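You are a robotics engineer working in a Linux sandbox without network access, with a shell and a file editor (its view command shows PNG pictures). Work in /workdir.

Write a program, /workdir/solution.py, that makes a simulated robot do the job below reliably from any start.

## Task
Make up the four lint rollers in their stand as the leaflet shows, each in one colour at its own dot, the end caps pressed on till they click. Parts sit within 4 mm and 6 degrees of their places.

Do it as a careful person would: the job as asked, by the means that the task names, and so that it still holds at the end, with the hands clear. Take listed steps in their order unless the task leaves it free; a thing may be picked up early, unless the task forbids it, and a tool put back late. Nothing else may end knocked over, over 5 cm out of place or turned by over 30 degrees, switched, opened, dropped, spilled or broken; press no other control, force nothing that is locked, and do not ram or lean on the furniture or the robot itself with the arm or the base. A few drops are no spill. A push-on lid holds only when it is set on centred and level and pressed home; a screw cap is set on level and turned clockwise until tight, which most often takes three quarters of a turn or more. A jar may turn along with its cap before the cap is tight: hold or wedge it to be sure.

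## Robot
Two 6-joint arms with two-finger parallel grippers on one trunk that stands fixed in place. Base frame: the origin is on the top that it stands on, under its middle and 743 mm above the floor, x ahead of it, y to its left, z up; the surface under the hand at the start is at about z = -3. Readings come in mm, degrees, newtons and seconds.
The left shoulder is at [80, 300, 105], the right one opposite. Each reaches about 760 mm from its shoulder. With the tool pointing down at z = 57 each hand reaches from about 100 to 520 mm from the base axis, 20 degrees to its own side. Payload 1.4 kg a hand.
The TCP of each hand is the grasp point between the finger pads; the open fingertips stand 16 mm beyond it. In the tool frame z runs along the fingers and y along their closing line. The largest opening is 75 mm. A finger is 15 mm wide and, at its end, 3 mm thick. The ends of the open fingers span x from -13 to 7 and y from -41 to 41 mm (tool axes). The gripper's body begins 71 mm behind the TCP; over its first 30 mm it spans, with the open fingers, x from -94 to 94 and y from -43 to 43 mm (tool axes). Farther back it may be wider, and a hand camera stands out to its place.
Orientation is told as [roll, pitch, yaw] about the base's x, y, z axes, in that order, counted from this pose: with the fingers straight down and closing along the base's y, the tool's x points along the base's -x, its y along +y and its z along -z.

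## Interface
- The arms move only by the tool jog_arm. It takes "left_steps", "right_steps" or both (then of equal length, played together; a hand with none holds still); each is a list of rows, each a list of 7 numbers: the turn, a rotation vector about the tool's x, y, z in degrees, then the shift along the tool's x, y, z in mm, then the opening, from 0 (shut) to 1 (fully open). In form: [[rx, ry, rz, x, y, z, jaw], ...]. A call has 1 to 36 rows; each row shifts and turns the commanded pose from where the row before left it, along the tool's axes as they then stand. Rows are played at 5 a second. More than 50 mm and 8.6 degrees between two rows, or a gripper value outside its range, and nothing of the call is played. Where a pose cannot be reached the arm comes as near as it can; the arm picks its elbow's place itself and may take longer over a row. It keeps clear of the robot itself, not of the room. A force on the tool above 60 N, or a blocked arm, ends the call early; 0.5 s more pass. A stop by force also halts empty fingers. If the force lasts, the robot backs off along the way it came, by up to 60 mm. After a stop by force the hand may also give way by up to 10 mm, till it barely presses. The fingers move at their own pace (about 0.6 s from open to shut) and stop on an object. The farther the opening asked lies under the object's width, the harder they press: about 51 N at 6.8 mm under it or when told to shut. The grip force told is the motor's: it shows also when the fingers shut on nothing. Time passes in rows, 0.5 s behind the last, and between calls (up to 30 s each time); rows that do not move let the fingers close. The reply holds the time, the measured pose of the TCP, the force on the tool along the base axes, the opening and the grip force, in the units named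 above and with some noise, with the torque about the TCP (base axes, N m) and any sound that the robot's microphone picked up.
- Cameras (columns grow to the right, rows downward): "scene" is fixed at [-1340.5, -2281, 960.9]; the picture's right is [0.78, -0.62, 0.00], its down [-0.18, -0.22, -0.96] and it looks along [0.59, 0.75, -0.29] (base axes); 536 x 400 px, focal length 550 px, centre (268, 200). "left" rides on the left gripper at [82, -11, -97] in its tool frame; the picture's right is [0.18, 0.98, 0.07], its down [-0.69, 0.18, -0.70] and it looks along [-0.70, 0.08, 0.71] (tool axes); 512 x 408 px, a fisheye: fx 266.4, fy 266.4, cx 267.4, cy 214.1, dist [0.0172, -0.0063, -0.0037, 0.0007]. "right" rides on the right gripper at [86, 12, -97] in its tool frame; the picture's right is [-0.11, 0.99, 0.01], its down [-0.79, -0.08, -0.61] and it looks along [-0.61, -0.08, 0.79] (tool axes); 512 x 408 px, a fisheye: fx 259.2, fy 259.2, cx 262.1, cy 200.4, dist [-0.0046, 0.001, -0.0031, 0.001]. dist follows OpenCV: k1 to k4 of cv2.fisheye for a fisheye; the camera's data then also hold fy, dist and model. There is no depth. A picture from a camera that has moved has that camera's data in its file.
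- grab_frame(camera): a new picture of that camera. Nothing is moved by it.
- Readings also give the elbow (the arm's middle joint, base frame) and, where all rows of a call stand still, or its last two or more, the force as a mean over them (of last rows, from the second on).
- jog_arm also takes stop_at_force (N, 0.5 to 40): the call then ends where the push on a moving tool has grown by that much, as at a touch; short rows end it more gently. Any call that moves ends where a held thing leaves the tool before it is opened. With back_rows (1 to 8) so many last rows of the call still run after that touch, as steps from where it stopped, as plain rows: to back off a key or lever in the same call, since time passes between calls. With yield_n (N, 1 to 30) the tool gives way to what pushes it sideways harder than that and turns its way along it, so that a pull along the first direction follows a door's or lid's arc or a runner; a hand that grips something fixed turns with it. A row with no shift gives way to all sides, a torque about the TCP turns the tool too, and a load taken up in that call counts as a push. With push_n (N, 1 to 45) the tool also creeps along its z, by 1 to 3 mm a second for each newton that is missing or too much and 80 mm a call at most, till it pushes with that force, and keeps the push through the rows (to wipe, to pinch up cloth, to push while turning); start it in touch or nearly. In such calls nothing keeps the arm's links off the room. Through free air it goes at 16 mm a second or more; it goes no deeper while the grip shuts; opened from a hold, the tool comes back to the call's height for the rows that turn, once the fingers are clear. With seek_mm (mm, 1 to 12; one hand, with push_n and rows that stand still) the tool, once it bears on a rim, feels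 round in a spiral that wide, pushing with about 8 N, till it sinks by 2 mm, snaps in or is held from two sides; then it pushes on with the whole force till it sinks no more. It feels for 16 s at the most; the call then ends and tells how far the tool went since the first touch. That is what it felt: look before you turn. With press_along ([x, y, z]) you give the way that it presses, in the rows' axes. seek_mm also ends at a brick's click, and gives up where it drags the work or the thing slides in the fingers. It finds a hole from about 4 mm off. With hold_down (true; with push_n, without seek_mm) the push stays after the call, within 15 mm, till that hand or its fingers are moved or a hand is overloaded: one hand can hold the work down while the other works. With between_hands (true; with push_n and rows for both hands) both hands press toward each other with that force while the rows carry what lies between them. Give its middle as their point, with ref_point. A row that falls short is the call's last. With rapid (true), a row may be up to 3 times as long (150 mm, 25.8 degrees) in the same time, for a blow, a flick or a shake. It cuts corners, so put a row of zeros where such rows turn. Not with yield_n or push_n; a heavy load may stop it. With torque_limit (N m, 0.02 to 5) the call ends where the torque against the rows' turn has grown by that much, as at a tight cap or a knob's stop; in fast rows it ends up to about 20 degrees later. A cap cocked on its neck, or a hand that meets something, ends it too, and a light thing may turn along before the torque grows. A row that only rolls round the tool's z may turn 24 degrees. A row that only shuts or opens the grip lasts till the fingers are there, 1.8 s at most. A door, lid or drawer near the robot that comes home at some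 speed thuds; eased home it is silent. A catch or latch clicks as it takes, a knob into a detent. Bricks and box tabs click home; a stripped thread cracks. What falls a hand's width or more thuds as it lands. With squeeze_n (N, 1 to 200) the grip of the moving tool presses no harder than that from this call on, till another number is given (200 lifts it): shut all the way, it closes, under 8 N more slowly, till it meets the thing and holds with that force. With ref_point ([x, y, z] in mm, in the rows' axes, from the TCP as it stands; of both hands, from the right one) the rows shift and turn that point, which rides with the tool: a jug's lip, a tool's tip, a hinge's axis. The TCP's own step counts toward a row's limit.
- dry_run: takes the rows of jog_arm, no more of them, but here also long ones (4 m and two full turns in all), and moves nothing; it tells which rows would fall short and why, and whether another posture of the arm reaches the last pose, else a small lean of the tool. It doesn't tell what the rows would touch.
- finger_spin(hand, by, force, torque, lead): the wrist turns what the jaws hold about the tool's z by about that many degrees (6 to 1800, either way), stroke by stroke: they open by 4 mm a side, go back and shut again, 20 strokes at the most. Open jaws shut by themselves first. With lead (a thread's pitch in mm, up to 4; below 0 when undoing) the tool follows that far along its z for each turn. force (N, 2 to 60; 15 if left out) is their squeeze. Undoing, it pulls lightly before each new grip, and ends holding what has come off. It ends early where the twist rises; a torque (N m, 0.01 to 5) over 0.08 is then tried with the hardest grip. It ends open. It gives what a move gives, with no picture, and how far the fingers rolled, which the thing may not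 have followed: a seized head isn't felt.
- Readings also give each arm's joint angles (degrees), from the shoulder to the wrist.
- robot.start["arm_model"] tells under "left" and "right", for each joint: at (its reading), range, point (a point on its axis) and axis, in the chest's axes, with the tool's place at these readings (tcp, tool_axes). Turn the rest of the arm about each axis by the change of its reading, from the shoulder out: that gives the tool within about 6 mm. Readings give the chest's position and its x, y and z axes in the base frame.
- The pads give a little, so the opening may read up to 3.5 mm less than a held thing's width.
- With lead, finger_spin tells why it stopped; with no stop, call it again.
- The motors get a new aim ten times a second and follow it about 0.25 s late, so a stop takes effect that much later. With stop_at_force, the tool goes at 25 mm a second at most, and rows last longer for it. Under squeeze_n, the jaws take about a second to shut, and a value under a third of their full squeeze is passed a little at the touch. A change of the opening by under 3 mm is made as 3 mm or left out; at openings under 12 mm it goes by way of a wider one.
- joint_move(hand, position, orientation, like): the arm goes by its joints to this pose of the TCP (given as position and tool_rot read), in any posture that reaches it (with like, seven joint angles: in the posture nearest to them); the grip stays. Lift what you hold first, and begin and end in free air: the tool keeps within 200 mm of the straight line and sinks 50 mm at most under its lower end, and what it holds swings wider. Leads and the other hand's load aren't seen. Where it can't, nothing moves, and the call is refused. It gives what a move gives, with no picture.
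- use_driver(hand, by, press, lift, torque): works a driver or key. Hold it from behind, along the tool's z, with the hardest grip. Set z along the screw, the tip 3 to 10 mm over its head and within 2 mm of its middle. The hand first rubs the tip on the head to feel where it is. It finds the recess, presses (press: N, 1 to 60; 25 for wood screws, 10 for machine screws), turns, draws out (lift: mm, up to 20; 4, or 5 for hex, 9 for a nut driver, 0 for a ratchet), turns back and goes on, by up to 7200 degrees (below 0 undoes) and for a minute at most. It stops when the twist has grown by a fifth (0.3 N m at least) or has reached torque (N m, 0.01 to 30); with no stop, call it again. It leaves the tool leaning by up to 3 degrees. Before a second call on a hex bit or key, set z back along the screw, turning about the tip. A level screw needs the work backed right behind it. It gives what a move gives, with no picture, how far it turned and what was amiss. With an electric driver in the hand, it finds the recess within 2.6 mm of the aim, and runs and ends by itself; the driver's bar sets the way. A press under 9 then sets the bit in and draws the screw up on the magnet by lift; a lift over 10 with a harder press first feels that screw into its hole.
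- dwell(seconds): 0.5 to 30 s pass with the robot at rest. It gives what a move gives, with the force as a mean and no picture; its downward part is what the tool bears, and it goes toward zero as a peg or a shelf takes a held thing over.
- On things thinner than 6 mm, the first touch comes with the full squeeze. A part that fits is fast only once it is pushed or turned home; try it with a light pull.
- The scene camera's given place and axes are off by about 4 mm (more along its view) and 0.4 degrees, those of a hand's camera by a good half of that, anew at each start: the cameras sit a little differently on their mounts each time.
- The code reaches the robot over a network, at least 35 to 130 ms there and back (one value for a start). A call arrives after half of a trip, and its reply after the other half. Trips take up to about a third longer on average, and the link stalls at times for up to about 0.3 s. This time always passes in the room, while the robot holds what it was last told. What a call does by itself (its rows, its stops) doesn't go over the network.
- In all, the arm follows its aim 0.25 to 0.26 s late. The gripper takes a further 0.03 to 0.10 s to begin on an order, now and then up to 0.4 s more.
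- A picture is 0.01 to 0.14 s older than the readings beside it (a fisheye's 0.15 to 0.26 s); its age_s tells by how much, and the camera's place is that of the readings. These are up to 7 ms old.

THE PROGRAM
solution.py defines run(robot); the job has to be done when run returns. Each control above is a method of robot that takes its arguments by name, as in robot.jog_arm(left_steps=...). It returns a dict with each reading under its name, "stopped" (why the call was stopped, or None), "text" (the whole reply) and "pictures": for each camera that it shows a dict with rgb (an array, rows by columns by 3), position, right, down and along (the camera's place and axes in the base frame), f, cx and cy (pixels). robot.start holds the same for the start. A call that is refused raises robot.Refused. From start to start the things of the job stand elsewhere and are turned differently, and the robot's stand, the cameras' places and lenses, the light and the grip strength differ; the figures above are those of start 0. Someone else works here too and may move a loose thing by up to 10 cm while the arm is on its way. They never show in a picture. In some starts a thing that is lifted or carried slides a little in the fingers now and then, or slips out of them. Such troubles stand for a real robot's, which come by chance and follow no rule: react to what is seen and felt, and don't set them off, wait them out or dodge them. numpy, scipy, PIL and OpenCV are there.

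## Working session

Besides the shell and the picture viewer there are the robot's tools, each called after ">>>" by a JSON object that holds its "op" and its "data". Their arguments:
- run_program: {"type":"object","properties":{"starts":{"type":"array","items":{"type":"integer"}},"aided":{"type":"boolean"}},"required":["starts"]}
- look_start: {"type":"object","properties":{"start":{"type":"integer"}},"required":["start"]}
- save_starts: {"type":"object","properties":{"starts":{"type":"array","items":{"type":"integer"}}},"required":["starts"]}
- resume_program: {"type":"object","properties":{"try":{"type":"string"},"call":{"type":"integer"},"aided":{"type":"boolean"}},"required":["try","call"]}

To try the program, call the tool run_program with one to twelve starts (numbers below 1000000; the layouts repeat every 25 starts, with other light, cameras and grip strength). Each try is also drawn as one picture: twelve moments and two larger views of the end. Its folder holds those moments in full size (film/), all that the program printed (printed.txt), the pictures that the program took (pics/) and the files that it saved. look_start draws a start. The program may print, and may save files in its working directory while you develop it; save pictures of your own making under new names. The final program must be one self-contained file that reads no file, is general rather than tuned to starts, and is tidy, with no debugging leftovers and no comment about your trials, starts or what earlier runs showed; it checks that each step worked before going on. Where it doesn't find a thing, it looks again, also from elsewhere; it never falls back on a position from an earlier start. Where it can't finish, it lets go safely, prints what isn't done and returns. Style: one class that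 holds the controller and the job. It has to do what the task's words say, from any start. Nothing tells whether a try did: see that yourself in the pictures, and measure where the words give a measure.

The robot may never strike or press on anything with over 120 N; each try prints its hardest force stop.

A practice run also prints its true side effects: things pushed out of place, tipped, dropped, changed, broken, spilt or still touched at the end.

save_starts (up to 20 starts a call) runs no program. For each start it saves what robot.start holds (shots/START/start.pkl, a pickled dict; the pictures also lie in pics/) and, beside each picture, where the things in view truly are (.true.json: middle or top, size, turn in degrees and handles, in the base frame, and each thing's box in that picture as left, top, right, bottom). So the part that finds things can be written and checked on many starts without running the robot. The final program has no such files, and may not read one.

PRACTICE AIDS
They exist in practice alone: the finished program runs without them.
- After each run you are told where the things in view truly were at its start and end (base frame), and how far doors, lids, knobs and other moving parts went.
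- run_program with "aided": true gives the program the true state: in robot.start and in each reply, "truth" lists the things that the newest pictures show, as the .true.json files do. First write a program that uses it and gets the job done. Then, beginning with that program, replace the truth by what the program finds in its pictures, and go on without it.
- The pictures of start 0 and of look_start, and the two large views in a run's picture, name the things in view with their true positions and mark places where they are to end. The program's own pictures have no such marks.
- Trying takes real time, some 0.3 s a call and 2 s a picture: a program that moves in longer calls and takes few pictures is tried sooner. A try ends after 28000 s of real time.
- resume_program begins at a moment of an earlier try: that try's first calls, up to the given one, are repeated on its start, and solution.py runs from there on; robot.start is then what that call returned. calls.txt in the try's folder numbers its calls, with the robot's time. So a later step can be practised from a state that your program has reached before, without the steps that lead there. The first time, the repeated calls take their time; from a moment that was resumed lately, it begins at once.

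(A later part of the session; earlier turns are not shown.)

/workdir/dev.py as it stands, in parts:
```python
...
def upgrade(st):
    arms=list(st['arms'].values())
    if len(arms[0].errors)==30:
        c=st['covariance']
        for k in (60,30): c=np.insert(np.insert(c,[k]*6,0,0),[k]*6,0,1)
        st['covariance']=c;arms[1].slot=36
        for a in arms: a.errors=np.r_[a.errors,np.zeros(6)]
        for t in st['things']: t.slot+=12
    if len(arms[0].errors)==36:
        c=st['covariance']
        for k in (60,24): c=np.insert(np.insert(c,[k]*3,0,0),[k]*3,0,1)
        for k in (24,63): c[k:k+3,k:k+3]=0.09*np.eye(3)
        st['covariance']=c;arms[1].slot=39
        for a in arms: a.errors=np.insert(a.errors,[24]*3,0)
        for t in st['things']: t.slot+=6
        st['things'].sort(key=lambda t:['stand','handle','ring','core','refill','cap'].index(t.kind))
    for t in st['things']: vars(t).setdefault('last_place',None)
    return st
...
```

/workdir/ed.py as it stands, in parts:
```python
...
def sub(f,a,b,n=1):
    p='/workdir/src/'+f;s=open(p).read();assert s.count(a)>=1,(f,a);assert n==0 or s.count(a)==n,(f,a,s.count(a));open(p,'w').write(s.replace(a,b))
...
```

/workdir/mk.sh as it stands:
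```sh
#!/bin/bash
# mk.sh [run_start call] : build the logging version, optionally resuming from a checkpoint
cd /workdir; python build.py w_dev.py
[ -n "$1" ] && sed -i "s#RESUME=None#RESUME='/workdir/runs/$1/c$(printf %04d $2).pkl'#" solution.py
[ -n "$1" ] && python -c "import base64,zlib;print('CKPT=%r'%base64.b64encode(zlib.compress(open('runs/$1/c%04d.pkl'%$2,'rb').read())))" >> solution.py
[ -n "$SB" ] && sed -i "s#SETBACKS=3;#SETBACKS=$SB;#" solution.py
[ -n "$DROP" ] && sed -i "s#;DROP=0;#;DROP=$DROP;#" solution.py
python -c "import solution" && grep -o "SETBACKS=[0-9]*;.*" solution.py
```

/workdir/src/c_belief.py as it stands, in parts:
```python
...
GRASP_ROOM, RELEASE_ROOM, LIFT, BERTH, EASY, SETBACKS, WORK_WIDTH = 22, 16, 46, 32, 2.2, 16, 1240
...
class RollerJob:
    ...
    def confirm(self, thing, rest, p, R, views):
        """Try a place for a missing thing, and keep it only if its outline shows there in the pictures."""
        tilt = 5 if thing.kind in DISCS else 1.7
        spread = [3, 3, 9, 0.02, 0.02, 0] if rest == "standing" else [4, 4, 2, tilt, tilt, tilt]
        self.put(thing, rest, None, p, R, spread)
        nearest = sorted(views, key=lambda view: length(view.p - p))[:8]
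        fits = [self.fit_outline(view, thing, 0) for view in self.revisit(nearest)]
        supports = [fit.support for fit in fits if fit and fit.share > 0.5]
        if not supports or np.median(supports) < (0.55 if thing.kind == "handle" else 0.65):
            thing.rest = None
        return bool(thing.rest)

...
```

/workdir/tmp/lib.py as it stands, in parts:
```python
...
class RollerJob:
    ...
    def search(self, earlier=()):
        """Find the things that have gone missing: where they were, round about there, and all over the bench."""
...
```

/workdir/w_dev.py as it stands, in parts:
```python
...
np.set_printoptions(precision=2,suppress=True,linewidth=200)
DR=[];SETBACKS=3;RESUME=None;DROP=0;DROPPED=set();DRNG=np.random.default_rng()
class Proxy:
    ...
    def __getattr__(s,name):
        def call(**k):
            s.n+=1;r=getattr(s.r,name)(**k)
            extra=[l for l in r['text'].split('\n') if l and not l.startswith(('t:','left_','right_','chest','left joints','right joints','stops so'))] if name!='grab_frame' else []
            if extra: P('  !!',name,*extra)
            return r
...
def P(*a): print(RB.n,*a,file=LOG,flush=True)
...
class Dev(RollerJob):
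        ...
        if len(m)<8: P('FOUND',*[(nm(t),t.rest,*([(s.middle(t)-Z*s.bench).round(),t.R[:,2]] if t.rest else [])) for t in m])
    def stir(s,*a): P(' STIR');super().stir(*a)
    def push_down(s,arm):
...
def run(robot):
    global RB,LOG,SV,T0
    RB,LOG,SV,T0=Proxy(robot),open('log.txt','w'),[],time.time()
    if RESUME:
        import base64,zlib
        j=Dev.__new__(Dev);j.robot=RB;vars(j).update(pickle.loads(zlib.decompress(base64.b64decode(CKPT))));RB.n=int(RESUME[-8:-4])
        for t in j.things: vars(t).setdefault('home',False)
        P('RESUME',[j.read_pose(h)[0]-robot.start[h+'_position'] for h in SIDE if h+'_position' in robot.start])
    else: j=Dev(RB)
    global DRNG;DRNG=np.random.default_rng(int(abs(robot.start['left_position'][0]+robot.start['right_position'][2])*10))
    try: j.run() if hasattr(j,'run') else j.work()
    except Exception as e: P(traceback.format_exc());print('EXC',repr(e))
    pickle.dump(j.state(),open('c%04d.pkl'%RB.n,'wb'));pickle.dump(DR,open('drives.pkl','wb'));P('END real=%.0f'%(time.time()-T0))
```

```bash
cd /workdir && cat ed.py && cat t81.py && cat t45.py && cat lg.sh && cat st.py && grep -c STIR runs/029*/log.txt; ls runs | tail -20
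```

```text
import re
def sub(f,a,b,n=1):
    p='/workdir/src/'+f;s=open(p).read();assert s.count(a)>=1,(f,a);assert n==0 or s.count(a)==n,(f,a,s.count(a));open(p,'w').write(s.replace(a,b))
def fn(f,name,new):
    p='/workdir/src/'+f;s=open(p).read()
    m=re.search(r'^( *)(@staticmethod\n *)?def '+name+r'\(.*\n((\1 +.*)?\n)*',s,re.M);assert m,name
    old=m.group(0);tail=old[len(old.rstrip('\n')):]
    open(p,'w').write(s.replace(old,new.strip('\n')+tail if new else ''))
from t1 import *
from show import rd
for a in sys.argv[1:]:
    L,j,views=setup(rd(a));j.map_bench(views);wrong=[0,0];n=[0,0];sup=[]
    for t in j.located():
        if t.kind in S.DISCS:
            k=t.kind=='cap';sup.append((round(float(np.median([f.support for v in j.revisit(sorted(views,key=lambda v:S.length(v.p-t.p))[:8]) for f in [j.fit_outline(v,t,0)] if f and f.share>.5])),2),t.colour+t.kind,t.rest[0]))
            for v in j.revisit(views):
                for b in vars(v).setdefault('b',None) or vars(v).update(b=S.round_blobs(v)) or v.b:
                    if b.colour==t.colour and S.length(S.pixels_of(v,j.middle(t))-b.centre)<5 and S.unit(t.p-v.p)[2]<-.42: n[k]+=1;wrong[k]+=int(b.holed==k)
    print(a,'wrong',wrong,'of',n,sorted(sup)[:2],'missing',[(x.kind,x.colour) for x in j.things if not x.rest],flush=True)
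from t1 import *
from show import rd
from fake import layout
import os
if os.environ.get('W'): S.ARM_SPREAD[:6]=[1.5,0.4,0.4,2.2,2,2.5]
for a in sys.argv[1:]:
    d=rd(a);n=int(a.split('_')[1]);T=layout(n%25);L,j,views=setup(d);j.map_bench(views)
    A=[];B=[];N=[]
    for t in T:
        k=t['name'].split()[-1];c=np.array(t['centre'])
        xs=[j.pose(x)[0]+j.pose(x)[1][:,2]*S.HEIGHT.get(k,0)*j.scale/2 for x in j.located() if x.kind==k and (x.colour in t['name'] or x.colour not in S.COLOURS)]
        if xs: x=min(xs,key=lambda x:S.length((x-c)[:2]));A.append(c[0]+1j*c[1]);B.append(x[0]+1j*x[1]);N.append(t['name'])
    A,B=np.array(A),np.array(B);ok=abs(A-B)<45
    for k in range(3): m,b=np.linalg.lstsq(np.c_[A,np.ones(len(A))][ok],B[ok],rcond=None)[0];e=B-m*A-b;ok=abs(e)<max(3*np.median(abs(e)),3)
    print(a,'rot %.1f scale %.3f res %.1f'%(np.angle(m,deg=True),abs(m),np.std(e[ok])),[(n,np.round(x)) for n,x,k in zip(N,e,ok) if not k],'missing',[(x.kind,x.colour) for x in j.things if not x.rest])
#!/bin/bash
for d in /workdir/runs/$1_start*; do echo "== ${d##*/} $(grep -E 'SURVEY|END' $d/log.txt | cut -c1-100 | tr '\n' ' ') moves $(grep -c MOVE $d/log.txt) pushes $(awk '/PRESS/{n=0} / push /{n++} /snap|click/{printf "%d ",n+1}' $d/log.txt)"; grep -E 'SETB|!!|Error|DROP|FOUND' $d/log.txt | grep -v -E 'heard: snap$|has slipped out|heard: thud' | sed "s/array//g; s/'carry_out', //g; s/; the commanded pose is now the measured one//; s/, approached as far as the arm can//" | cut -c1-170 | head -${2:-12}; done
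"""st.py batch...: engage attempts per move"""
import re,glob,sys
for b in sys.argv[1:]:
  for d in sorted(glob.glob(f'/workdir/runs/{b}_start*')):
    t=open(d+'/log.txt').read();o={}
    for m in re.split(r'(?m)^(?=\d+ (?:MOVE|PRESS))',t)[1:]:
        h=m.split()
        if h[1]=='MOVE' and "('" in m.split('\n')[0]:
            n=len(re.findall(r'over mouth.*\n.*over mouth.*\n.*glide.*\n.*over mouth',m))
            o.setdefault(h[4][1:4],[]).append(str(n)+('@'+h[0] if n>2 else ''))
    print(d[14:],*['%s %s'%(k,','.join(v)) for k,v in o.items()],sep=' | ')
runs/029_start14/log.txt:0
runs/029_start15/log.txt:1
runs/029_start18/log.txt:1
runs/029_start19/log.txt:1
025_start5
026_start10
026_start11
026_start12
026_start13
026_start5
026_start7
026_start8
026_start9
027_start9
028_start1
028_start14
028_start15
028_start16
028_start17
028_start9
029_start14
029_start15
029_start18
029_start19
```

```bash
cd /workdir && cat > e1.py <<'E'
from ed import *
sub('c_belief.py','''        if not supports or np.median(supports) < (0.55 if thing.kind == "handle" else 0.65):
            thing.rest = None''','''        needed = 0.55 if thing.kind == "handle" else 0.85 if thing.colour == "grey" and len(supports) == 1 else 0.65
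        if not supports or np.median(supports) < needed:
            thing.rest = None''')
s=open('w_dev.py').read()
s=s.replace("            s.n+=1;r=getattr","            s.n+=1\n            if s.n>CAP: raise ValueError('call cap')\n            r=getattr").replace("DR=[];SETBACKS","CAP=2000;DR=[];SETBACKS")
s=s.replace("    def stir(s,*a)","    def search(s,*a):\n        try: super().search(*a)\n        except RuntimeError as e:\n            P('SETBACK',e,[f.name for f in traceback.extract_tb(e.__traceback__)])\n            if str(e).startswith('not found'): raise ValueError(str(e))\n            raise\n    def stir(s,*a)")
s=s.replace("vars(t).setdefault('home',False)","vars(t).setdefault('last_place',None)")
open('w_dev.py','w').write(s)
E
python e1.py && SB=8 ./mk.sh && export OMP_NUM_THREADS=1 && (timeout 500 python t45.py 026_5 026_7 026_8 026_9 026_10 026_11 026_12 026_13 & timeout 500 python t45.py 028_1 028_14 028_15 028_16 028_17 029_18 029_19; wait); grep -h END runs/02[68]*/log.txt; cat fake.py
```

```text
SETBACKS=8;RESUME=None;DROP=0;DROPPED=set();DRNG=np.random.default_rng()
028_1 rot -0.6 scale 0.999 res 0.6 [] missing []
028_14 rot -2.1 scale 1.000 res 0.7 [] missing []
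028_15 rot -1.1 scale 0.995 res 0.6 [] missing []
028_16 rot 0.4 scale 0.998 res 1.2 [('roller core', np.complex128(3-1j))] missing []
028_17 rot 1.4 scale 0.997 res 0.8 [('roller core', np.complex128(-10-1j))] missing []
029_18 rot -2.2 scale 0.996 res 0.6 [('roller core', np.complex128(90-68j))] missing [('core', 'grey')]
029_19 rot 0.9 scale 0.998 res 0.8 [] missing []
026_5 rot 1.3 scale 0.999 res 0.8 [] missing []
026_7 rot -0.7 scale 1.000 res 0.5 [('roller core', np.complex128(-14+69j))] missing [('core', 'grey')]
026_8 rot 0.4 scale 0.999 res 0.8 [] missing []
026_9 rot -2.7 scale 0.999 res 0.6 [] missing [('ring', 'green')]
026_10 rot 0.2 scale 0.999 res 0.6 [] missing []
026_11 rot 1.7 scale 0.998 res 0.6 [] missing []
026_12 rot 1.2 scale 1.002 res 0.7 [] missing []
026_13 rot -0.6 scale 0.996 res 0.7 [('roller core', np.complex128(1-11j))] missing []
971 END real=1814
1262 END real=2457
1126 END real=2026
1133 END real=2025
1057 END real=1890
1062 END real=1977
1297 END real=2304
641 END real=843
1034 END real=2325
626 END real=1267
2244 END real=3788
1091 END real=2289
1031 END real=2219
1336 END real=2502
"""Kinematics-only stand-in for the robot, with perfect perception, to test planning."""
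from dev import *
import json,os,traceback
S=load()
class Robot:
    class Refused(Exception): pass
    def __init__(s,start):
        s.start=start;s.r=dict(start);s.calls=s.rows=s.pics=0;s.width={'left':0,'right':0}
        s.P={h:(np.array(start[h+'_position']),S.Rotation.from_euler('xyz',start[h+'_tool_rot'],degrees=True).as_matrix()@S.TOOL_DOWN) for h in S.SIDE}
    def reply(s):
        s.calls+=1
        for h,(p,R) in s.P.items():
            s.r[h+'_position']=list(p);s.r[h+'_tool_rot']=list(S.Rotation.from_matrix(R@S.TOOL_DOWN).as_euler('xyz',degrees=True));s.r[h+'_mean force']=[0,0,0]
        return dict(s.r,stopped=None,text='click')
    def joint_move(s,hand,position,orientation):
        s.P[hand]=(np.array(position),S.Rotation.from_euler('xyz',orientation,degrees=True).as_matrix()@S.TOOL_DOWN);return s.reply()
    def jog_arm(s,**k):
        json.dumps(k)
        for h in S.SIDE:
            for r in k.get(h+'_steps',[]):
                assert np.isfinite(r).all() and 0<=r[6]<=1
                p,R=s.P[h];s.P[h]=(p+R@r[3:6],R@S.rotation(r[:3]));s.r[h+'_opening']=max(75*r[6],s.width[h]);s.rows+=1
        return s.reply()
    def grab_frame(s,camera): return {'text':'','pictures':{camera:s.start['pictures'][camera]}}
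def layout(n):
    T={}
    for f in glob.glob(f'/workdir/shots/{n}/pics/*.true.json'):
        d=json.load(open(f))
        for t in (d if isinstance(d,list) else d['things']): T[(t['name'],tuple(t['centre']))]=t
    return list(T.values())
class Job(S.RollerJob):
    def picture(s,arm): s.robot.pics+=1;return S.Record(arm=arm,palette=0)
    def fit_outline(s,*a): return None
    def study(s,v): v.seen={t.slot:True for t in s.things};return v
    def pick_up(s,arm,thing,picking): s.robot.width[arm.hand]=picking.width;super().pick_up(arm,thing,picking)
    def map_bench(s,views):
        rng=np.random.default_rng(s.seed);T=layout(s.n);jit=s.seed>=25
        s.scale=rng.uniform(0.95,1.05);s.bare=np.ones(S.BENCH_GRID.shape[:2],np.float32)
        for t in T:
            n=t['name'].split();kind=n[-1];c=np.array(t['centre']);yaw=[v for k,v in t.items() if 'turn' in k or 'yaw' in k][0]
            x=[x for x in s.things if x.kind==kind and not x.rest and (n[0] not in S.COLOURS or x.colour==n[0])]
            if not x: continue
            x=x[0];foot=c*[1,1,0]+S.Z*s.bench
            if kind=='stand': x.order=[S.COLOURS[i] for i in rng.permutation(4)];s.put(x,'standing',None,foot,S.turn(2,yaw+180*rng.integers(2)),[1]*6)
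            elif kind=='handle':
                ax=S.turn(2,yaw+90)@S.X;s.put(x,'lying',None,foot+S.Z*25*s.scale-ax*105*s.scale,S.align(S.Z,ax),[1]*6)
                s.trays.append((foot+S.Z*(25*s.scale-24),S.align(S.X,ax),np.array([130,45,18])))
            else: s.put(x,'standing',None,foot,np.eye(3),[1]*6)
        edge=max([455]+[max(h[0][0],h[1][0])+h[2]+22 for x in s.located() if -390<x.p[1]<40 for h in s.hulls(x)])
        s.boxes=[(np.array([edge,-170,s.bench])+S.turn(1,31)@[60,0,175],S.turn(1,31),np.array([60,220,175])),(np.array([830,0,0]),np.eye(3),np.array([100,900,600]))]
        for x in s.things:
            while not x.rest:
                p=np.array([rng.uniform(80,560),rng.uniform(-270,380),s.bench])
                if min(d(p[None]+5*S.Z,*sh)[0] for h in S.SIDE for d,sh,_ in s.surroundings(s.arms[h]).shapes)>42: s.put(x,'standing',None,p,np.eye(3),[1]*6)
def trial(seed,verbose=False):
    n=seed%25;rb=Robot(pickle.load(open(f'/workdir/shots/{n}/start.pkl','rb')));j=Job(rb);j.n,j.seed=n,seed;t=time.time();out=[]
    try:
        j.survey()
        for kind in S.ORDER:
            out.append('|')
            while j.lacking(kind) and len(out)<45:
                m=j.next_move(kind,j.lacking(kind));relay=m.seat.name is None or m.thing.colour not in (m.seat.name[1],'grey')
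                out.append('%s%s%.1f'%('*'*relay,m.arm.hand[0],m.merit))
                if verbose: print(kind,out[-1],'lean %.0f h %.0f slide %d'%(S.angle_between(m.picking.R[:,2],-S.Z),m.picking.p[2],m.placing.slide),'%.1f'%m.picking.merit,m.picking.postures[0].round(),m.placing.postures[0].round())
                j.carry_out(m)
                if kind=='cap' and m.thing.seat:
                    if verbose: a,w=j.best_pressing(m.thing);print('press',a.hand,w.postures[0].round(),S.angle_between(w.R[:,2],-S.Z).round(),S.deflection(S.arm_chain(a,w.postures[0]),j.pose(m.thing)[0],-30*S.Z))
                    j.press_on(m.thing)
    except RuntimeError as e: out.append('FAIL '+str(e)+' @'+','.join(f.name for f in traceback.extract_tb(e.__traceback__)[1:]))
    print(seed,'%.0fs'%(time.time()-t),rb.calls,rb.rows,' '.join(out),flush=True);return j
if __name__=='__main__':
    for a in sys.argv[1:]: trial(int(a),len(sys.argv)==2)
```

>>> {"op": "run_program", "data": {"starts": [6,34,39,40,43,44]}}

```text
start 6: the program ran to its end; ended at 646 s after 425 calls; force stops 0; side effects: none; picture: runs/030_start6/film.png
truly, at the start (base frame, mm): roller stand middle [185.0, -184.0, 15.0], turned -99.0 degrees; orange roller handle middle [233.0, -518.0, 19.0], turned -89.0 degrees; orange guard ring middle [367.0, -239.0, 0.0], turned -85.0 degrees; sticky refill middle [303.0, 54.0, 43.0], turned 35.0 degrees; blue roller handle middle [231.0, -417.0, 19.0], turned -89.0 degrees; blue guard ring middle [259.0, 207.0, 0.0], turned 63.0 degrees; roller core middle [186.0, 119.0, 43.0], turned 169.0 degrees; sticky refill middle [87.0, 143.0, 43.0], turned -98.0 degrees; green roller handle middle [233.0, -568.0, 19.0], turned -89.0 degrees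; green guard ring middle [331.0, -39.0, 0.0], turned -57.0 degrees; roller core middle [111.0, 5.0, 43.0], turned -2.0 degrees; sticky refill middle [389.0, 54.0, 43.0], turned -148.0 degrees; red roller handle middle [232.0, -467.0, 19.0], turned -89.0 degrees; red guard ring middle [297.0, -260.0, 0.0], turned -71.0 degrees; roller core middle [424.0, 192.0, 43.0], turned -133.0 degrees; sticky refill middle [533.0, 54.0, 43.0], turned 169.0 degrees
truly, at the end (base frame, mm): roller stand middle [185.0, -184.0, 15.0], turned -99.0 degrees; orange roller handle middle [534.0, -695.0, 8.0], turned 107.0 degrees; orange guard ring middle [367.0, -239.0, 0.0], turned -85.0 degrees; roller core middle [209.0, 31.0, 43.0], turned 107.0 degrees; sticky refill middle [303.0, 54.0, 43.0], turned 35.0 degrees; blue roller handle middle [199.0, -148.0, 107.0], turned -78.0 degrees; roller core middle [186.0, 119.0, 43.0], turned 169.0 degrees; sticky refill middle [87.0, 143.0, 43.0], turned -98.0 degrees; green roller handle middle [187.0, -223.0, 107.0], turned -139.0 degrees; green guard ring middle [331.0, -39.0, 0.0], turned -57.0 degrees; roller core middle [111.0, 5.0, 43.0], turned -2.0 degrees; sticky refill middle [389.0, 54.0, 43.0], turned -148.0 degrees; red roller handle middle [176.0, -298.0, 107.0], turned -114.0 degrees; red guard ring middle [297.0, -260.0, 0.0], turned -71.0 degrees; roller core middle [424.0, 192.0, 43.0], turned -133.0 degrees; sticky refill middle [533.0, 54.0, 43.0], turned 169.0 degrees
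Setback: stopped in row 9 (right hand): the held thing left the tool; the commanded pose is now the measured one
Setback: the right arm was held up on its way
Setback: the right arm was held up on its way
Setback: the right arm was held up on its way
Setback: the right arm was held up on its way
Setback: a pose is out of the right arm's reach
Setback: a pose is out of the right arm's reach
Setback: neither arm can bring the orange handle to its place
Setback: neither arm can bring the orange handle to its place
Stopped: neither arm can bring the orange handle to its place
Not done: no handle at orange; no ring at red, orange, green, blue; no core at red, orange, green, blue; no refill at red, orange, green, blue; no cap at red, orange, green, blue

start 34: the program ran to its end; ended at 1735 s after 1264 calls; force stops 0; side effects: none; picture: runs/030_start34/film.png
truly, at the start (base frame, mm): roller stand middle [277.0, -86.0, 19.0], turned -82.0 degrees; orange roller handle middle [400.0, -430.0, 24.0], turned -87.0 degrees; orange guard ring middle [172.0, -284.0, 5.0], turned 32.0 degrees; sticky refill middle [357.0, 105.0, 48.0], turned 34.0 degrees; blue roller handle middle [394.0, -331.0, 24.0], turned -86.0 degrees; blue guard ring middle [510.0, 199.0, 5.0], turned 159.0 degrees; roller core middle [397.0, -122.0, 48.0], turned -157.0 degrees; sticky refill middle [656.0, 204.0, 48.0], turned -49.0 degrees; green roller handle middle [403.0, -481.0, 24.0], turned -86.0 degrees; green guard ring middle [54.0, 163.0, 5.0], turned -44.0 degrees; roller core middle [166.0, 54.0, 48.0], turned -93.0 degrees; sticky refill middle [445.0, 330.0, 48.0], turned -49.0 degrees; red roller handle middle [397.0, -380.0, 24.0], turned -87.0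 degrees; red guard ring middle [383.0, 231.0, 5.0], turned -45.0 degrees; roller core middle [319.0, 150.0, 48.0], turned 95.0 degrees; sticky refill middle [271.0, 230.0, 48.0], turned 148.0 degrees
truly, at the end (base frame, mm): roller stand middle [277.0, -86.0, 19.0], turned -82.0 degrees; orange roller handle middle [269.0, 27.0, 111.0], turned -71.0 degrees; orange guard ring middle [269.0, 27.0, 102.0], turned 180.0 degrees; sticky refill middle [280.0, -48.0, 155.0], turned 11.0 degrees; blue roller handle middle [280.0, -48.0, 111.0], turned -68.0 degrees; blue guard ring middle [280.0, -48.0, 102.0], turned 97.0 degrees; roller core middle [300.0, -197.0, 154.0], turned 169.0 degrees; sticky refill middle [290.0, -122.0, 155.0], turned -93.0 degrees; green roller handle middle [290.0, -122.0, 111.0], turned -105.0 degrees; green guard ring middle [290.0, -122.0, 102.0], turned -133.0 degrees; sticky refill middle [269.0, 27.0, 155.0], turned -103.0 degrees; red roller handle middle [300.0, -196.0, 111.0], turned -77.0 degrees; red guard ring middle [301.0, -196.0, 102.0], turned -142.0 degrees; sticky refill middle [301.0, -197.0, 155.0], turned 129.0 degrees; orange end cap middle [269.0, 27.0, 211.0], turned -33.0 degrees; blue end cap middle [280.0, -48.0, 211.0], turned -139.0 degrees
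Setback: stopped in row 10 (right hand): the held thing left the tool; the commanded pose is now the measured one
Setback: the left arm was held up on its way
Setback: the hand does not get to the green ring
All four rollers are made up.

start 39: the program ran to its end; ended at 1457 s after 1047 calls; force stops 0; side effects: none; picture: runs/030_start39/film.png
truly, at the start (base frame, mm): roller stand middle [251.0, -141.0, 19.0], turned -89.0 degrees; orange roller handle middle [387.0, -437.0, 23.0], turned -82.0 degrees; orange guard ring middle [357.0, -256.0, 3.0], turned 167.0 degrees; roller core middle [250.0, 225.0, 48.0], turned 146.0 degrees; sticky refill middle [462.0, 190.0, 48.0], turned -105.0 degrees; blue roller handle middle [372.0, -332.0, 23.0], turned -82.0 degrees; blue guard ring middle [360.0, -88.0, 3.0], turned -71.0 degrees; roller core middle [163.0, 162.0, 48.0], turned -156.0 degrees; sticky refill middle [318.0, 90.0, 48.0], turned 163.0 degrees; green roller handle middle [394.0, -487.0, 23.0], turned -82.0 degrees; green guard ring middle [374.0, 214.0, 3.0], turned 61.0 degrees; roller core middle [553.0, 114.0, 48.0], turned 141.0 degrees; sticky refill middle [380.0, -17.0, 48.0], turned -99.0 degrees; red roller handle middle [385.0, -395.0, 23.0], turned -89.0 degrees; red guard ring middle [111.0, 67.0, 3.0], turned -119.0 degrees; roller core middle [136.0, -30.0, 48.0], turned 28.0 degrees
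truly, at the end (base frame, mm): roller stand middle [251.0, -141.0, 19.0], turned -89.0 degrees; orange roller handle middle [256.0, -23.0, 114.0], turned -49.0 degrees; orange guard ring middle [256.0, -23.0, 104.0], turned 146.0 degrees; sticky refill middle [259.0, -180.0, 159.0], turned -156.0 degrees; blue roller handle middle [258.0, -102.0, 114.0], turned -81.0 degrees; blue guard ring middle [258.0, -102.0, 104.0], turned -153.0 degrees; sticky refill middle [256.0, -25.0, 159.0], turned 144.0 degrees; green roller handle middle [260.0, -180.0, 114.0], turned -89.0 degrees; green guard ring middle [260.0, -180.0, 104.0], turned -32.0 degrees; sticky refill middle [262.0, -258.0, 159.0], turned -155.0 degrees; red roller handle middle [261.0, -258.0, 114.0], turned -53.0 degrees; red guard ring middle [262.0, -258.0, 104.0], turned 118.0 degrees; sticky refill middle [257.0, -102.0, 159.0], turned -18.0 degrees; orange end cap middle [256.0, -23.0, 218.0], turned 176.0 degrees; blue end cap middle [258.0, -102.0, 218.0], turned 65.0 degrees; green end cap middle [260.0, -180.0, 218.0], turned 5.0 degrees
Setback: the right arm was held up on its way
All four rollers are made up.

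start 40: the program ran to its end; ended at 1511 s after 1071 calls; force stops 0; side effects: none; picture: runs/030_start40/film.png
truly, at the start (base frame, mm): roller stand middle [211.0, -145.0, 11.0], turned 94.0 degrees; orange roller handle middle [352.0, -452.0, 15.0], turned -90.0 degrees; orange guard ring middle [348.0, -274.0, -4.0], turned -95.0 degrees; roller core middle [166.0, 59.0, 39.0], turned 176.0 degrees; sticky refill middle [221.0, 234.0, 39.0], turned 126.0 degrees; blue roller handle middle [352.0, -353.0, 15.0], turned -90.0 degrees; blue guard ring middle [360.0, -94.0, -4.0], turned -106.0 degrees; roller core middle [369.0, 291.0, 39.0], turned 19.0 degrees; sticky refill middle [398.0, 110.0, 39.0], turned 74.0 degrees; green roller handle middle [352.0, -501.0, 15.0], turned -90.0 degrees; green guard ring middle [308.0, 135.0, -4.0], turned 94.0 degrees; roller core middle [467.0, 76.0, 39.0], turned -43.0 degrees; sticky refill middle [535.0, 192.0, 39.0], turned 126.0 degrees; red roller handle middle [352.0, -403.0, 15.0], turned -90.0 degrees; red guard ring middle [337.0, -173.0, -4.0], turned -67.0 degrees; roller core middle [314.0, 280.0, 39.0], turned 106.0 degrees
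truly, at the end (base frame, mm): roller stand middle [211.0, -145.0, 11.0], turned 94.0 degrees; orange roller handle middle [211.0, -257.0, 102.0], turned -53.0 degrees; orange guard ring middle [211.0, -258.0, 93.0], turned -110.0 degrees; sticky refill middle [195.0, -35.0, 145.0], turned 124.0 degrees; blue roller handle middle [206.0, -183.0, 102.0], turned -73.0 degrees; blue guard ring middle [206.0, -183.0, 93.0], turned -147.0 degrees; sticky refill middle [211.0, -257.0, 145.0], turned 37.0 degrees; green roller handle middle [200.0, -109.0, 102.0], turned -67.0 degrees; green guard ring middle [201.0, -109.0, 93.0], turned 32.0 degrees; sticky refill middle [206.0, -184.0, 145.0], turned 65.0 degrees; red roller handle middle [195.0, -34.0, 102.0], turned -50.0 degrees; red guard ring middle [195.0, -35.0, 93.0], turned -63.0 degrees; sticky refill middle [201.0, -108.0, 145.0], turned 99.0 degrees; orange end cap middle [211.0, -257.0, 202.0], turned 39.0 degrees; blue end cap middle [206.0, -183.0, 202.0], turned 82.0 degrees; green end cap middle [200.0, -109.0, 202.0], turned 123.0 degrees
Setback: the grey core can't be brought to its seat as it is held
All four rollers are made up.

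start 43: the program ran to its end; ended at 1528 s after 1132 calls; force stops 0; side effects: none; picture: runs/030_start43/film.png
truly, at the start (base frame, mm): roller stand middle [198.0, -112.0, 16.0], turned -96.0 degrees; orange roller handle middle [309.0, -459.0, 21.0], turned -95.0 degrees; orange guard ring middle [352.0, -233.0, 1.0], turned -100.0 degrees; roller core middle [313.0, 177.0, 46.0], turned 56.0 degrees; sticky refill middle [426.0, -5.0, 46.0], turned 31.0 degrees; blue roller handle middle [319.0, -354.0, 21.0], turned -95.0 degrees; blue guard ring middle [345.0, -72.0, 1.0], turned -74.0 degrees; roller core middle [112.0, 64.0, 46.0], turned 157.0 degrees; sticky refill middle [458.0, 201.0, 46.0], turned -91.0 degrees; green roller handle middle [305.0, -511.0, 21.0], turned -95.0 degrees; green guard ring middle [355.0, 95.0, 1.0], turned -97.0 degrees; roller core middle [239.0, 180.0, 46.0], turned 88.0 degrees; sticky refill middle [406.0, 242.0, 46.0], turned -100.0 degrees; red roller handle middle [314.0, -406.0, 21.0], turned -95.0 degrees; red guard ring middle [362.0, -164.0, 1.0], turned -104.0 degrees; roller core middle [146.0, 245.0, 46.0], turned 126.0 degrees
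truly, at the end (base frame, mm): roller stand middle [199.0, -109.0, 16.0], turned -96.0 degrees; orange roller handle middle [221.0, 7.0, 112.0], turned -36.0 degrees; orange guard ring middle [220.0, 6.0, 103.0], turned -89.0 degrees; sticky refill middle [194.0, -228.0, 158.0], turned -7.0 degrees; blue roller handle middle [212.0, -71.0, 112.0], turned -65.0 degrees; blue guard ring middle [212.0, -71.0, 103.0], turned -78.0 degrees; sticky refill middle [220.0, 7.0, 158.0], turned -138.0 degrees; green roller handle middle [203.0, -150.0, 112.0], turned -29.0 degrees; green guard ring middle [203.0, -149.0, 103.0], turned -146.0 degrees; sticky refill middle [211.0, -72.0, 158.0], turned -165.0 degrees; red roller handle middle [194.0, -228.0, 112.0], turned -43.0 degrees; red guard ring middle [194.0, -228.0, 103.0], turned -128.0 degrees; sticky refill middle [202.0, -151.0, 158.0], turned 34.0 degrees; orange end cap middle [221.0, 7.0, 218.0], turned 57.0 degrees; blue end cap middle [212.0, -71.0, 218.0], turned 73.0 degrees; green end cap middle [203.0, -150.0, 218.0], turned 104.0 degrees
Setback: the grey core can't be brought to its seat as it is held
Setback: the blue cap is not where it was
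All four rollers are made up.

start 44: the program ran to its end; ended at 1557 s after 1093 calls; force stops 0; side effects: none; picture: runs/030_start44/film.png
truly, at the start (base frame, mm): roller stand middle [213.0, -155.0, 19.0], turned -92.0 degrees; orange roller handle middle [311.0, -486.0, 23.0], turned -92.0 degrees; orange guard ring middle [311.0, -270.0, 4.0], turned 46.0 degrees; roller core middle [118.0, 3.0, 48.0], turned -91.0 degrees; sticky refill middle [364.0, 272.0, 48.0], turned 35.0 degrees; blue roller handle middle [314.0, -385.0, 23.0], turned -92.0 degrees; blue guard ring middle [194.0, 151.0, 4.0], turned -34.0 degrees; roller core middle [288.0, 68.0, 48.0], turned 3.0 degrees; sticky refill middle [387.0, 19.0, 48.0], turned -13.0 degrees; green roller handle middle [309.0, -539.0, 23.0], turned -92.0 degrees; roller core middle [273.0, 262.0, 48.0], turned -73.0 degrees; red roller handle middle [313.0, -437.0, 23.0], turned -92.0 degrees; red guard ring middle [296.0, -193.0, 4.0], turned -89.0 degrees; roller core middle [583.0, 141.0, 48.0], turned 131.0 degrees; sticky refill middle [443.0, 87.0, 48.0], turned -24.0 degrees; orange end cap middle [311.0, -87.0, 7.0], turned 120.0 degrees
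truly, at the end (base frame, mm): roller stand middle [213.0, -155.0, 19.0], turned -92.0 degrees; orange roller handle middle [226.0, -40.0, 112.0], turned -64.0 degrees; orange guard ring middle [226.0, -41.0, 103.0], turned 70.0 degrees; sticky refill middle [218.0, -194.0, 157.0], turned -41.0 degrees; blue roller handle middle [222.0, -117.0, 112.0], turned -69.0 degrees; blue guard ring middle [222.0, -117.0, 103.0], turned -13.0 degrees; sticky refill middle [216.0, -270.0, 157.0], turned -66.0 degrees; green roller handle middle [219.0, -193.0, 112.0], turned -70.0 degrees; green guard ring middle [219.0, -193.0, 103.0], turned 100.0 degrees; sticky refill middle [226.0, -40.0, 157.0], turned -165.0 degrees; red roller handle middle [216.0, -270.0, 112.0], turned -51.0 degrees; red guard ring middle [216.0, -270.0, 103.0], turned -150.0 degrees; sticky refill middle [222.0, -117.0, 157.0], turned -66.0 degrees; orange end cap middle [226.0, -40.0, 215.0], turned -175.0 degrees; blue end cap middle [222.0, -117.0, 215.0], turned 111.0 degrees; green end cap middle [219.0, -193.0, 215.0], turned 72.0 degrees
All four rollers are made up.
```

```bash
cd /workdir && ./lg.sh 030 20; python st.py 030
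```

```text
== 030_start34 88 SURVEY bench -1.9 scale 0.941 missing [] 1264 END real=2342  moves 30 pushes 6 5 5 4 
88 FOUND ('gring', 'standing', ([ 73., 160.,   5.]), ([ 0., -0.,  1.]))
401 SETBACK stopped in row 10 (right hand): the held thing left the tool ['set_down', 'travel', 'drive', 'drive', 'play', 'play']
411 FOUND ('rring', 'standing', ([ 189., -194.,    5.]), ([-0., -0.,  1.]))
532   !! jog_arm left hand out of reach: row 3 (row 3: the arm would meet the robot's body; short by 8.0 mm and 0.0 degrees)
567 SETBACK the left arm was held up on its way ['set_down', 'travel']
593 SETBACK the hand does not get to the green ring ['pick_up']
== 030_start39 78 SURVEY bench -0.7 scale 0.979 missing [] 1047 END real=2127  moves 24 pushes 8 7 7 7 
270 SETBACK the right arm was held up on its way ['pick_up', 'travel']
== 030_start40 78 SURVEY bench -5.3 scale 0.928 missing [] 1071 END real=2211  moves 23 pushes 8 8 6 8 
537 SETBACK the grey core can't be brought to its seat as it is held ['set_down']
== 030_start43 78 SURVEY bench -0.3 scale 0.983 missing [] 1132 END real=2274  moves 25 pushes 9 8 8 7 
539 SETBACK the grey core can't be brought to its seat as it is held ['set_down']
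974 SETBACK the blue cap is not where it was ['pick_up']
992 FOUND ('bcap', 'standing', ([ 404., -190.,    8.]), ([-0., -0.,  1.]))
== 030_start44 80 SURVEY bench -0.3 scale 0.959 missing [] 1093 END real=2275  moves 24 pushes 8 8 7 7 
== 030_start6 77 SURVEY bench -5.7 scale 0.945 missing [] 425 END real=677  moves 10 pushes 
242 SETBACK stopped in row 9 (right hand): the held thing left the tool ['set_down', 'travel', 'drive', 'drive', 'play', 'play']
251 FOUND ('ohandle', 'lying', ([ 499., -690.,   17.]), ([ 0.96,  0.29, -0.02]))
271 SETBACK the right arm was held up on its way ['set_down', 'travel']
312 SETBACK the right arm was held up on its way ['set_down', 'travel']
346 SETBACK a pose is out of the right arm's reach ['pick_up', 'glide', 'glide']
370 SETBACK a pose is out of the right arm's reach ['pick_up', 'glide', 'glide']
030_start34 | han 1,1,1,1,1,1 | rin 1,0,1,1,0,1 | cor 1,1,1,1 | ref 1,1,1,1 | cap 1,2,1,1
030_start39 | han 1,1,1,1,1 | rin 0,1,1,1,1 | cor 1,1,1,1 | ref 1,1,1,1 | cap 1,1,1,1
030_start40 | han 1,1,3@145,1,1,1 | rin 1,1,1,1 | cor 1,0,1,1,1 | ref 1,1,1,1 | cap 1,1,1,1
030_start43 | han 2,1,1,1,2,1 | rin 1,1,1,1 | cor 1,0,1,1,1 | ref 1,1,1,1 | cap 1,1,0,1,1
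030_start44 | han 1,1,1,1,1,1 | rin 1,1,1,1 | cor 1,1,1,1 | ref 1,1,1,1 | cap 1,1,1,1
030_start6 | han 1,1,1,1,0,1
```

View /workdir/runs/030_start6/film.png

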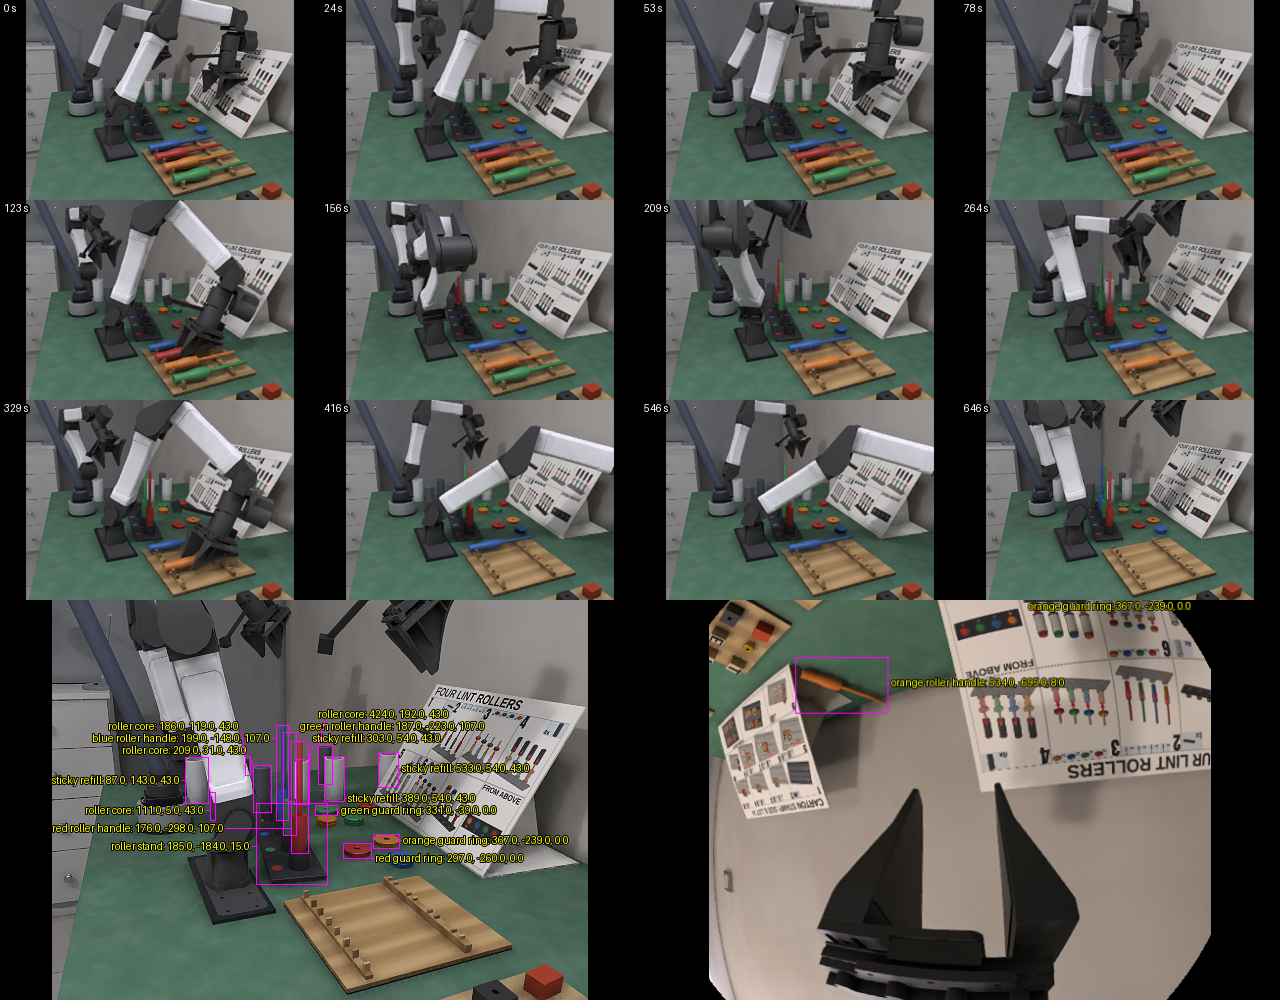

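```bash
cd /workdir && cat dr.py; cat why.py; grep -n -B12 -A3 '^242 SETB' runs/030_start6/log.txt | cut -c1-190; grep -B8 -A6 '^270 SETB' runs/030_start39/log.txt | cut -c1-190;  grep -B8 -A6 '^567 SETB' runs/030_start34/log.txt | cut -c1-190
```

```text
"""dr.py run n0 n1: logged drives"""
from show import *
for n,h,held,free,q0,goal,cmd,q in pickle.load(open(rd(sys.argv[1])+'/drives.pkl','rb')):
    if int(sys.argv[2])<=n<=int(sys.argv[3]): print(n,h,held,'goal',goal.round(),'cmd-goal',(cmd-goal).round(1),'q-goal',(q-goal).round(1))
"""why.py run:n : each fit in a picture"""
from show import *
for d,n in items(sys.argv[1:]):
    j,v=at(d,n);old=j.fit_outline;o=[]
    def f(view,t,s):
        r=old(view,t,s)
        if r and r.share>0.25: o.append('%s%s(%s) %.2f/%.2f/%d S%.0f'%(t.colour[0],t.kind,t.seat[1][0] if t.seat else t.rest[0],r.support,r.share,r.count,j.surprise(*r.measurement)))
        return r
    j.fit_outline=f;P={t.slot:j.pose(t) for t in j.located()};e=v.arm.errors.copy();j.study(v);print(n,v.arm.hand,v.p.round(),v.arm.q.round(),'; '.join(o))
    print('   moved',*['%s%s %s %.1f'%(t.colour[0],t.kind,(j.pose(t)[0]-P[t.slot][0]).round(1),S.angle_between(j.pose(t)[1][:,2],P[t.slot][1][:,2])) for t in j.located() if S.length(j.pose(t)[0]-P[t.slot][0])>1],'play',v.arm.errors[S.PLAY],'off',v.arm.errors[S.OFFSET],'mount',v.arm.errors[S.MOUNT])
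133-221 MOVE t=313 real=349 ohandle right ('handle', 'orange') merit 4.0 lean 65 h 65 slide 0 [ 117. -520.   18.] [ 83. -36.  70.   6.  47.  32.]
134-227   look right seen 5 missed
135-228    glide [ 188.3 -518.8   36.7] err [ 1.8  0.8 -0.3] F [3.3, -2.0, -0.3]
136-230   look right seen 3 missed
137-231    glide [ 182.4 -519.    24. ] err [ 1.1 -1.   1. ] F [1.2, 1.7, 2.5]
138-232    glide [ 182.4 -519.    24. ] err [ 1.1 -0.8  1.1] F [1.2, -0.9, 0.8]
139-233    glide [ 182.4 -519.    24. ] err [ 1.9 -0.4  0.5] F [1.3, -0.2, 1.8]
140-234    glide [ 182.4 -519.    24. ] err [ 0.3 -0.7  0.1] F [0.6, -0.2, 0.1]
141-235  jaws [ 0 35] 25.2 32.7
142-236    glide [ 182.5 -519.8   70.1] err [-0.  -0.2 -0. ] F [0.0, -0.1, -3.1]
143-238   look right seen 4 missed ('| held', True) [56.83  0.16 33.79] [-0.9   0.   -0.44]
144-240   !! jog_arm heard: thud stopped in row 9 (right hand): the held thing left the tool; the commanded pose is now the measured one
145:242 SETBACK stopped in row 9 (right hand): the held thing left the tool; the commanded pose is now the measured one ['carry_out', 'carry_out', 'set_down', 'travel', 'drive', 'drive', 'pl
146-245   look right seen 6 missed
147-248   look right seen 0 missed
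148-251   look right seen 0 missed
260  jaws [42.45] 41.9 0.1
261    glide [ 200.2 -181.4   94. ] err [-0.1 -1.8 -1.8] F [1.0, -1.3, -1.0]
263   look left seen 9 missed
264   look right seen 10 missed
264     over mouth -30.3 [ 0.2  -1.03]
264     over mouth -30.3 [ 0.2  -1.03]
264  placed -1.5040952343165443 [ 0.2  -1.03  0.  ] tilt 0.4
264 MOVE t=362 real=410 gring right ('ring', 'green') merit 2.5 lean 40 h 19 slide 30 [380. 203.  -1.] [ 38. -37.  40.  51.  16.  21.]
270 SETBACK the right arm was held up on its way ['carry_out', 'carry_out', 'pick_up', 'travel']
274   look right seen 15 missed
274 MOVE t=390 real=435 bring right ('ring', 'blue') merit 2.6 lean 45 h 18 slide 10 [354. -99.  -1.] [ 56. -29.  43.  37.  23.  27.]
280   look right seen 13 missed
281    glide [ 358.3 -114.8   27.4] err [ 0.1 -0.3  0.5] F [0.2, -1.0, 1.4]
283   look right seen 12 missed
284    glide [ 355.8 -105.2   17.5] err [0.1 0.4 0.1] F [-0.3, -0.7, 0.4]
556    glide [366.7 282.9  17. ] err [ 0.  -1.2  2.2] F [0.5, 0.0, 0.5]
557    glide [366.7 282.9  17. ] err [ 2.2 -0.1  2.2] F [0.9, 0.2, 1.2]
558    glide [366.7 282.9  17. ] err [2.7 0.3 2.5] F [0.8, -0.7, 0.8]
559    glide [366.7 282.9  17. ] err [ 1.3 -0.2  1.8] F [0.1, -0.8, 0.2]
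560    glide [366.7 282.9  17. ] err [ 0.8 -0.2  1.1] F [-2.4, -1.2, 1.0]
561  jaws [ 0 30] 45.9 27.5
562    glide [367.4 282.5  63.9] err [0.3 0.  0.1] F [-1.0, 0.0, -1.4]
564   look left seen 8 missed ('| held', True) [ 8.3  -0.07 17.79] [-0.63  0.   -0.77]
567 SETBACK the left arm was held up on its way ['carry_out', 'carry_out', 'set_down', 'travel']
570   look left seen 7 missed ('| held', True) [ 8.26  0.04 17.9 ] [-0.63  0.   -0.77]
570     over mouth 18.1 [-1.07  4.15]
571    glide [366.5 281.9  16.3] err [0.1 2.1 2.2] F [-1.1, 1.8, 4.4]
572  jaws [62.78] 62.7 0.1
573    glide [349.5 310.4  54.7] err [-1.7  1.8 -5.1] F [0.5, -1.0, -1.4]
575   look left seen 6 missed
```

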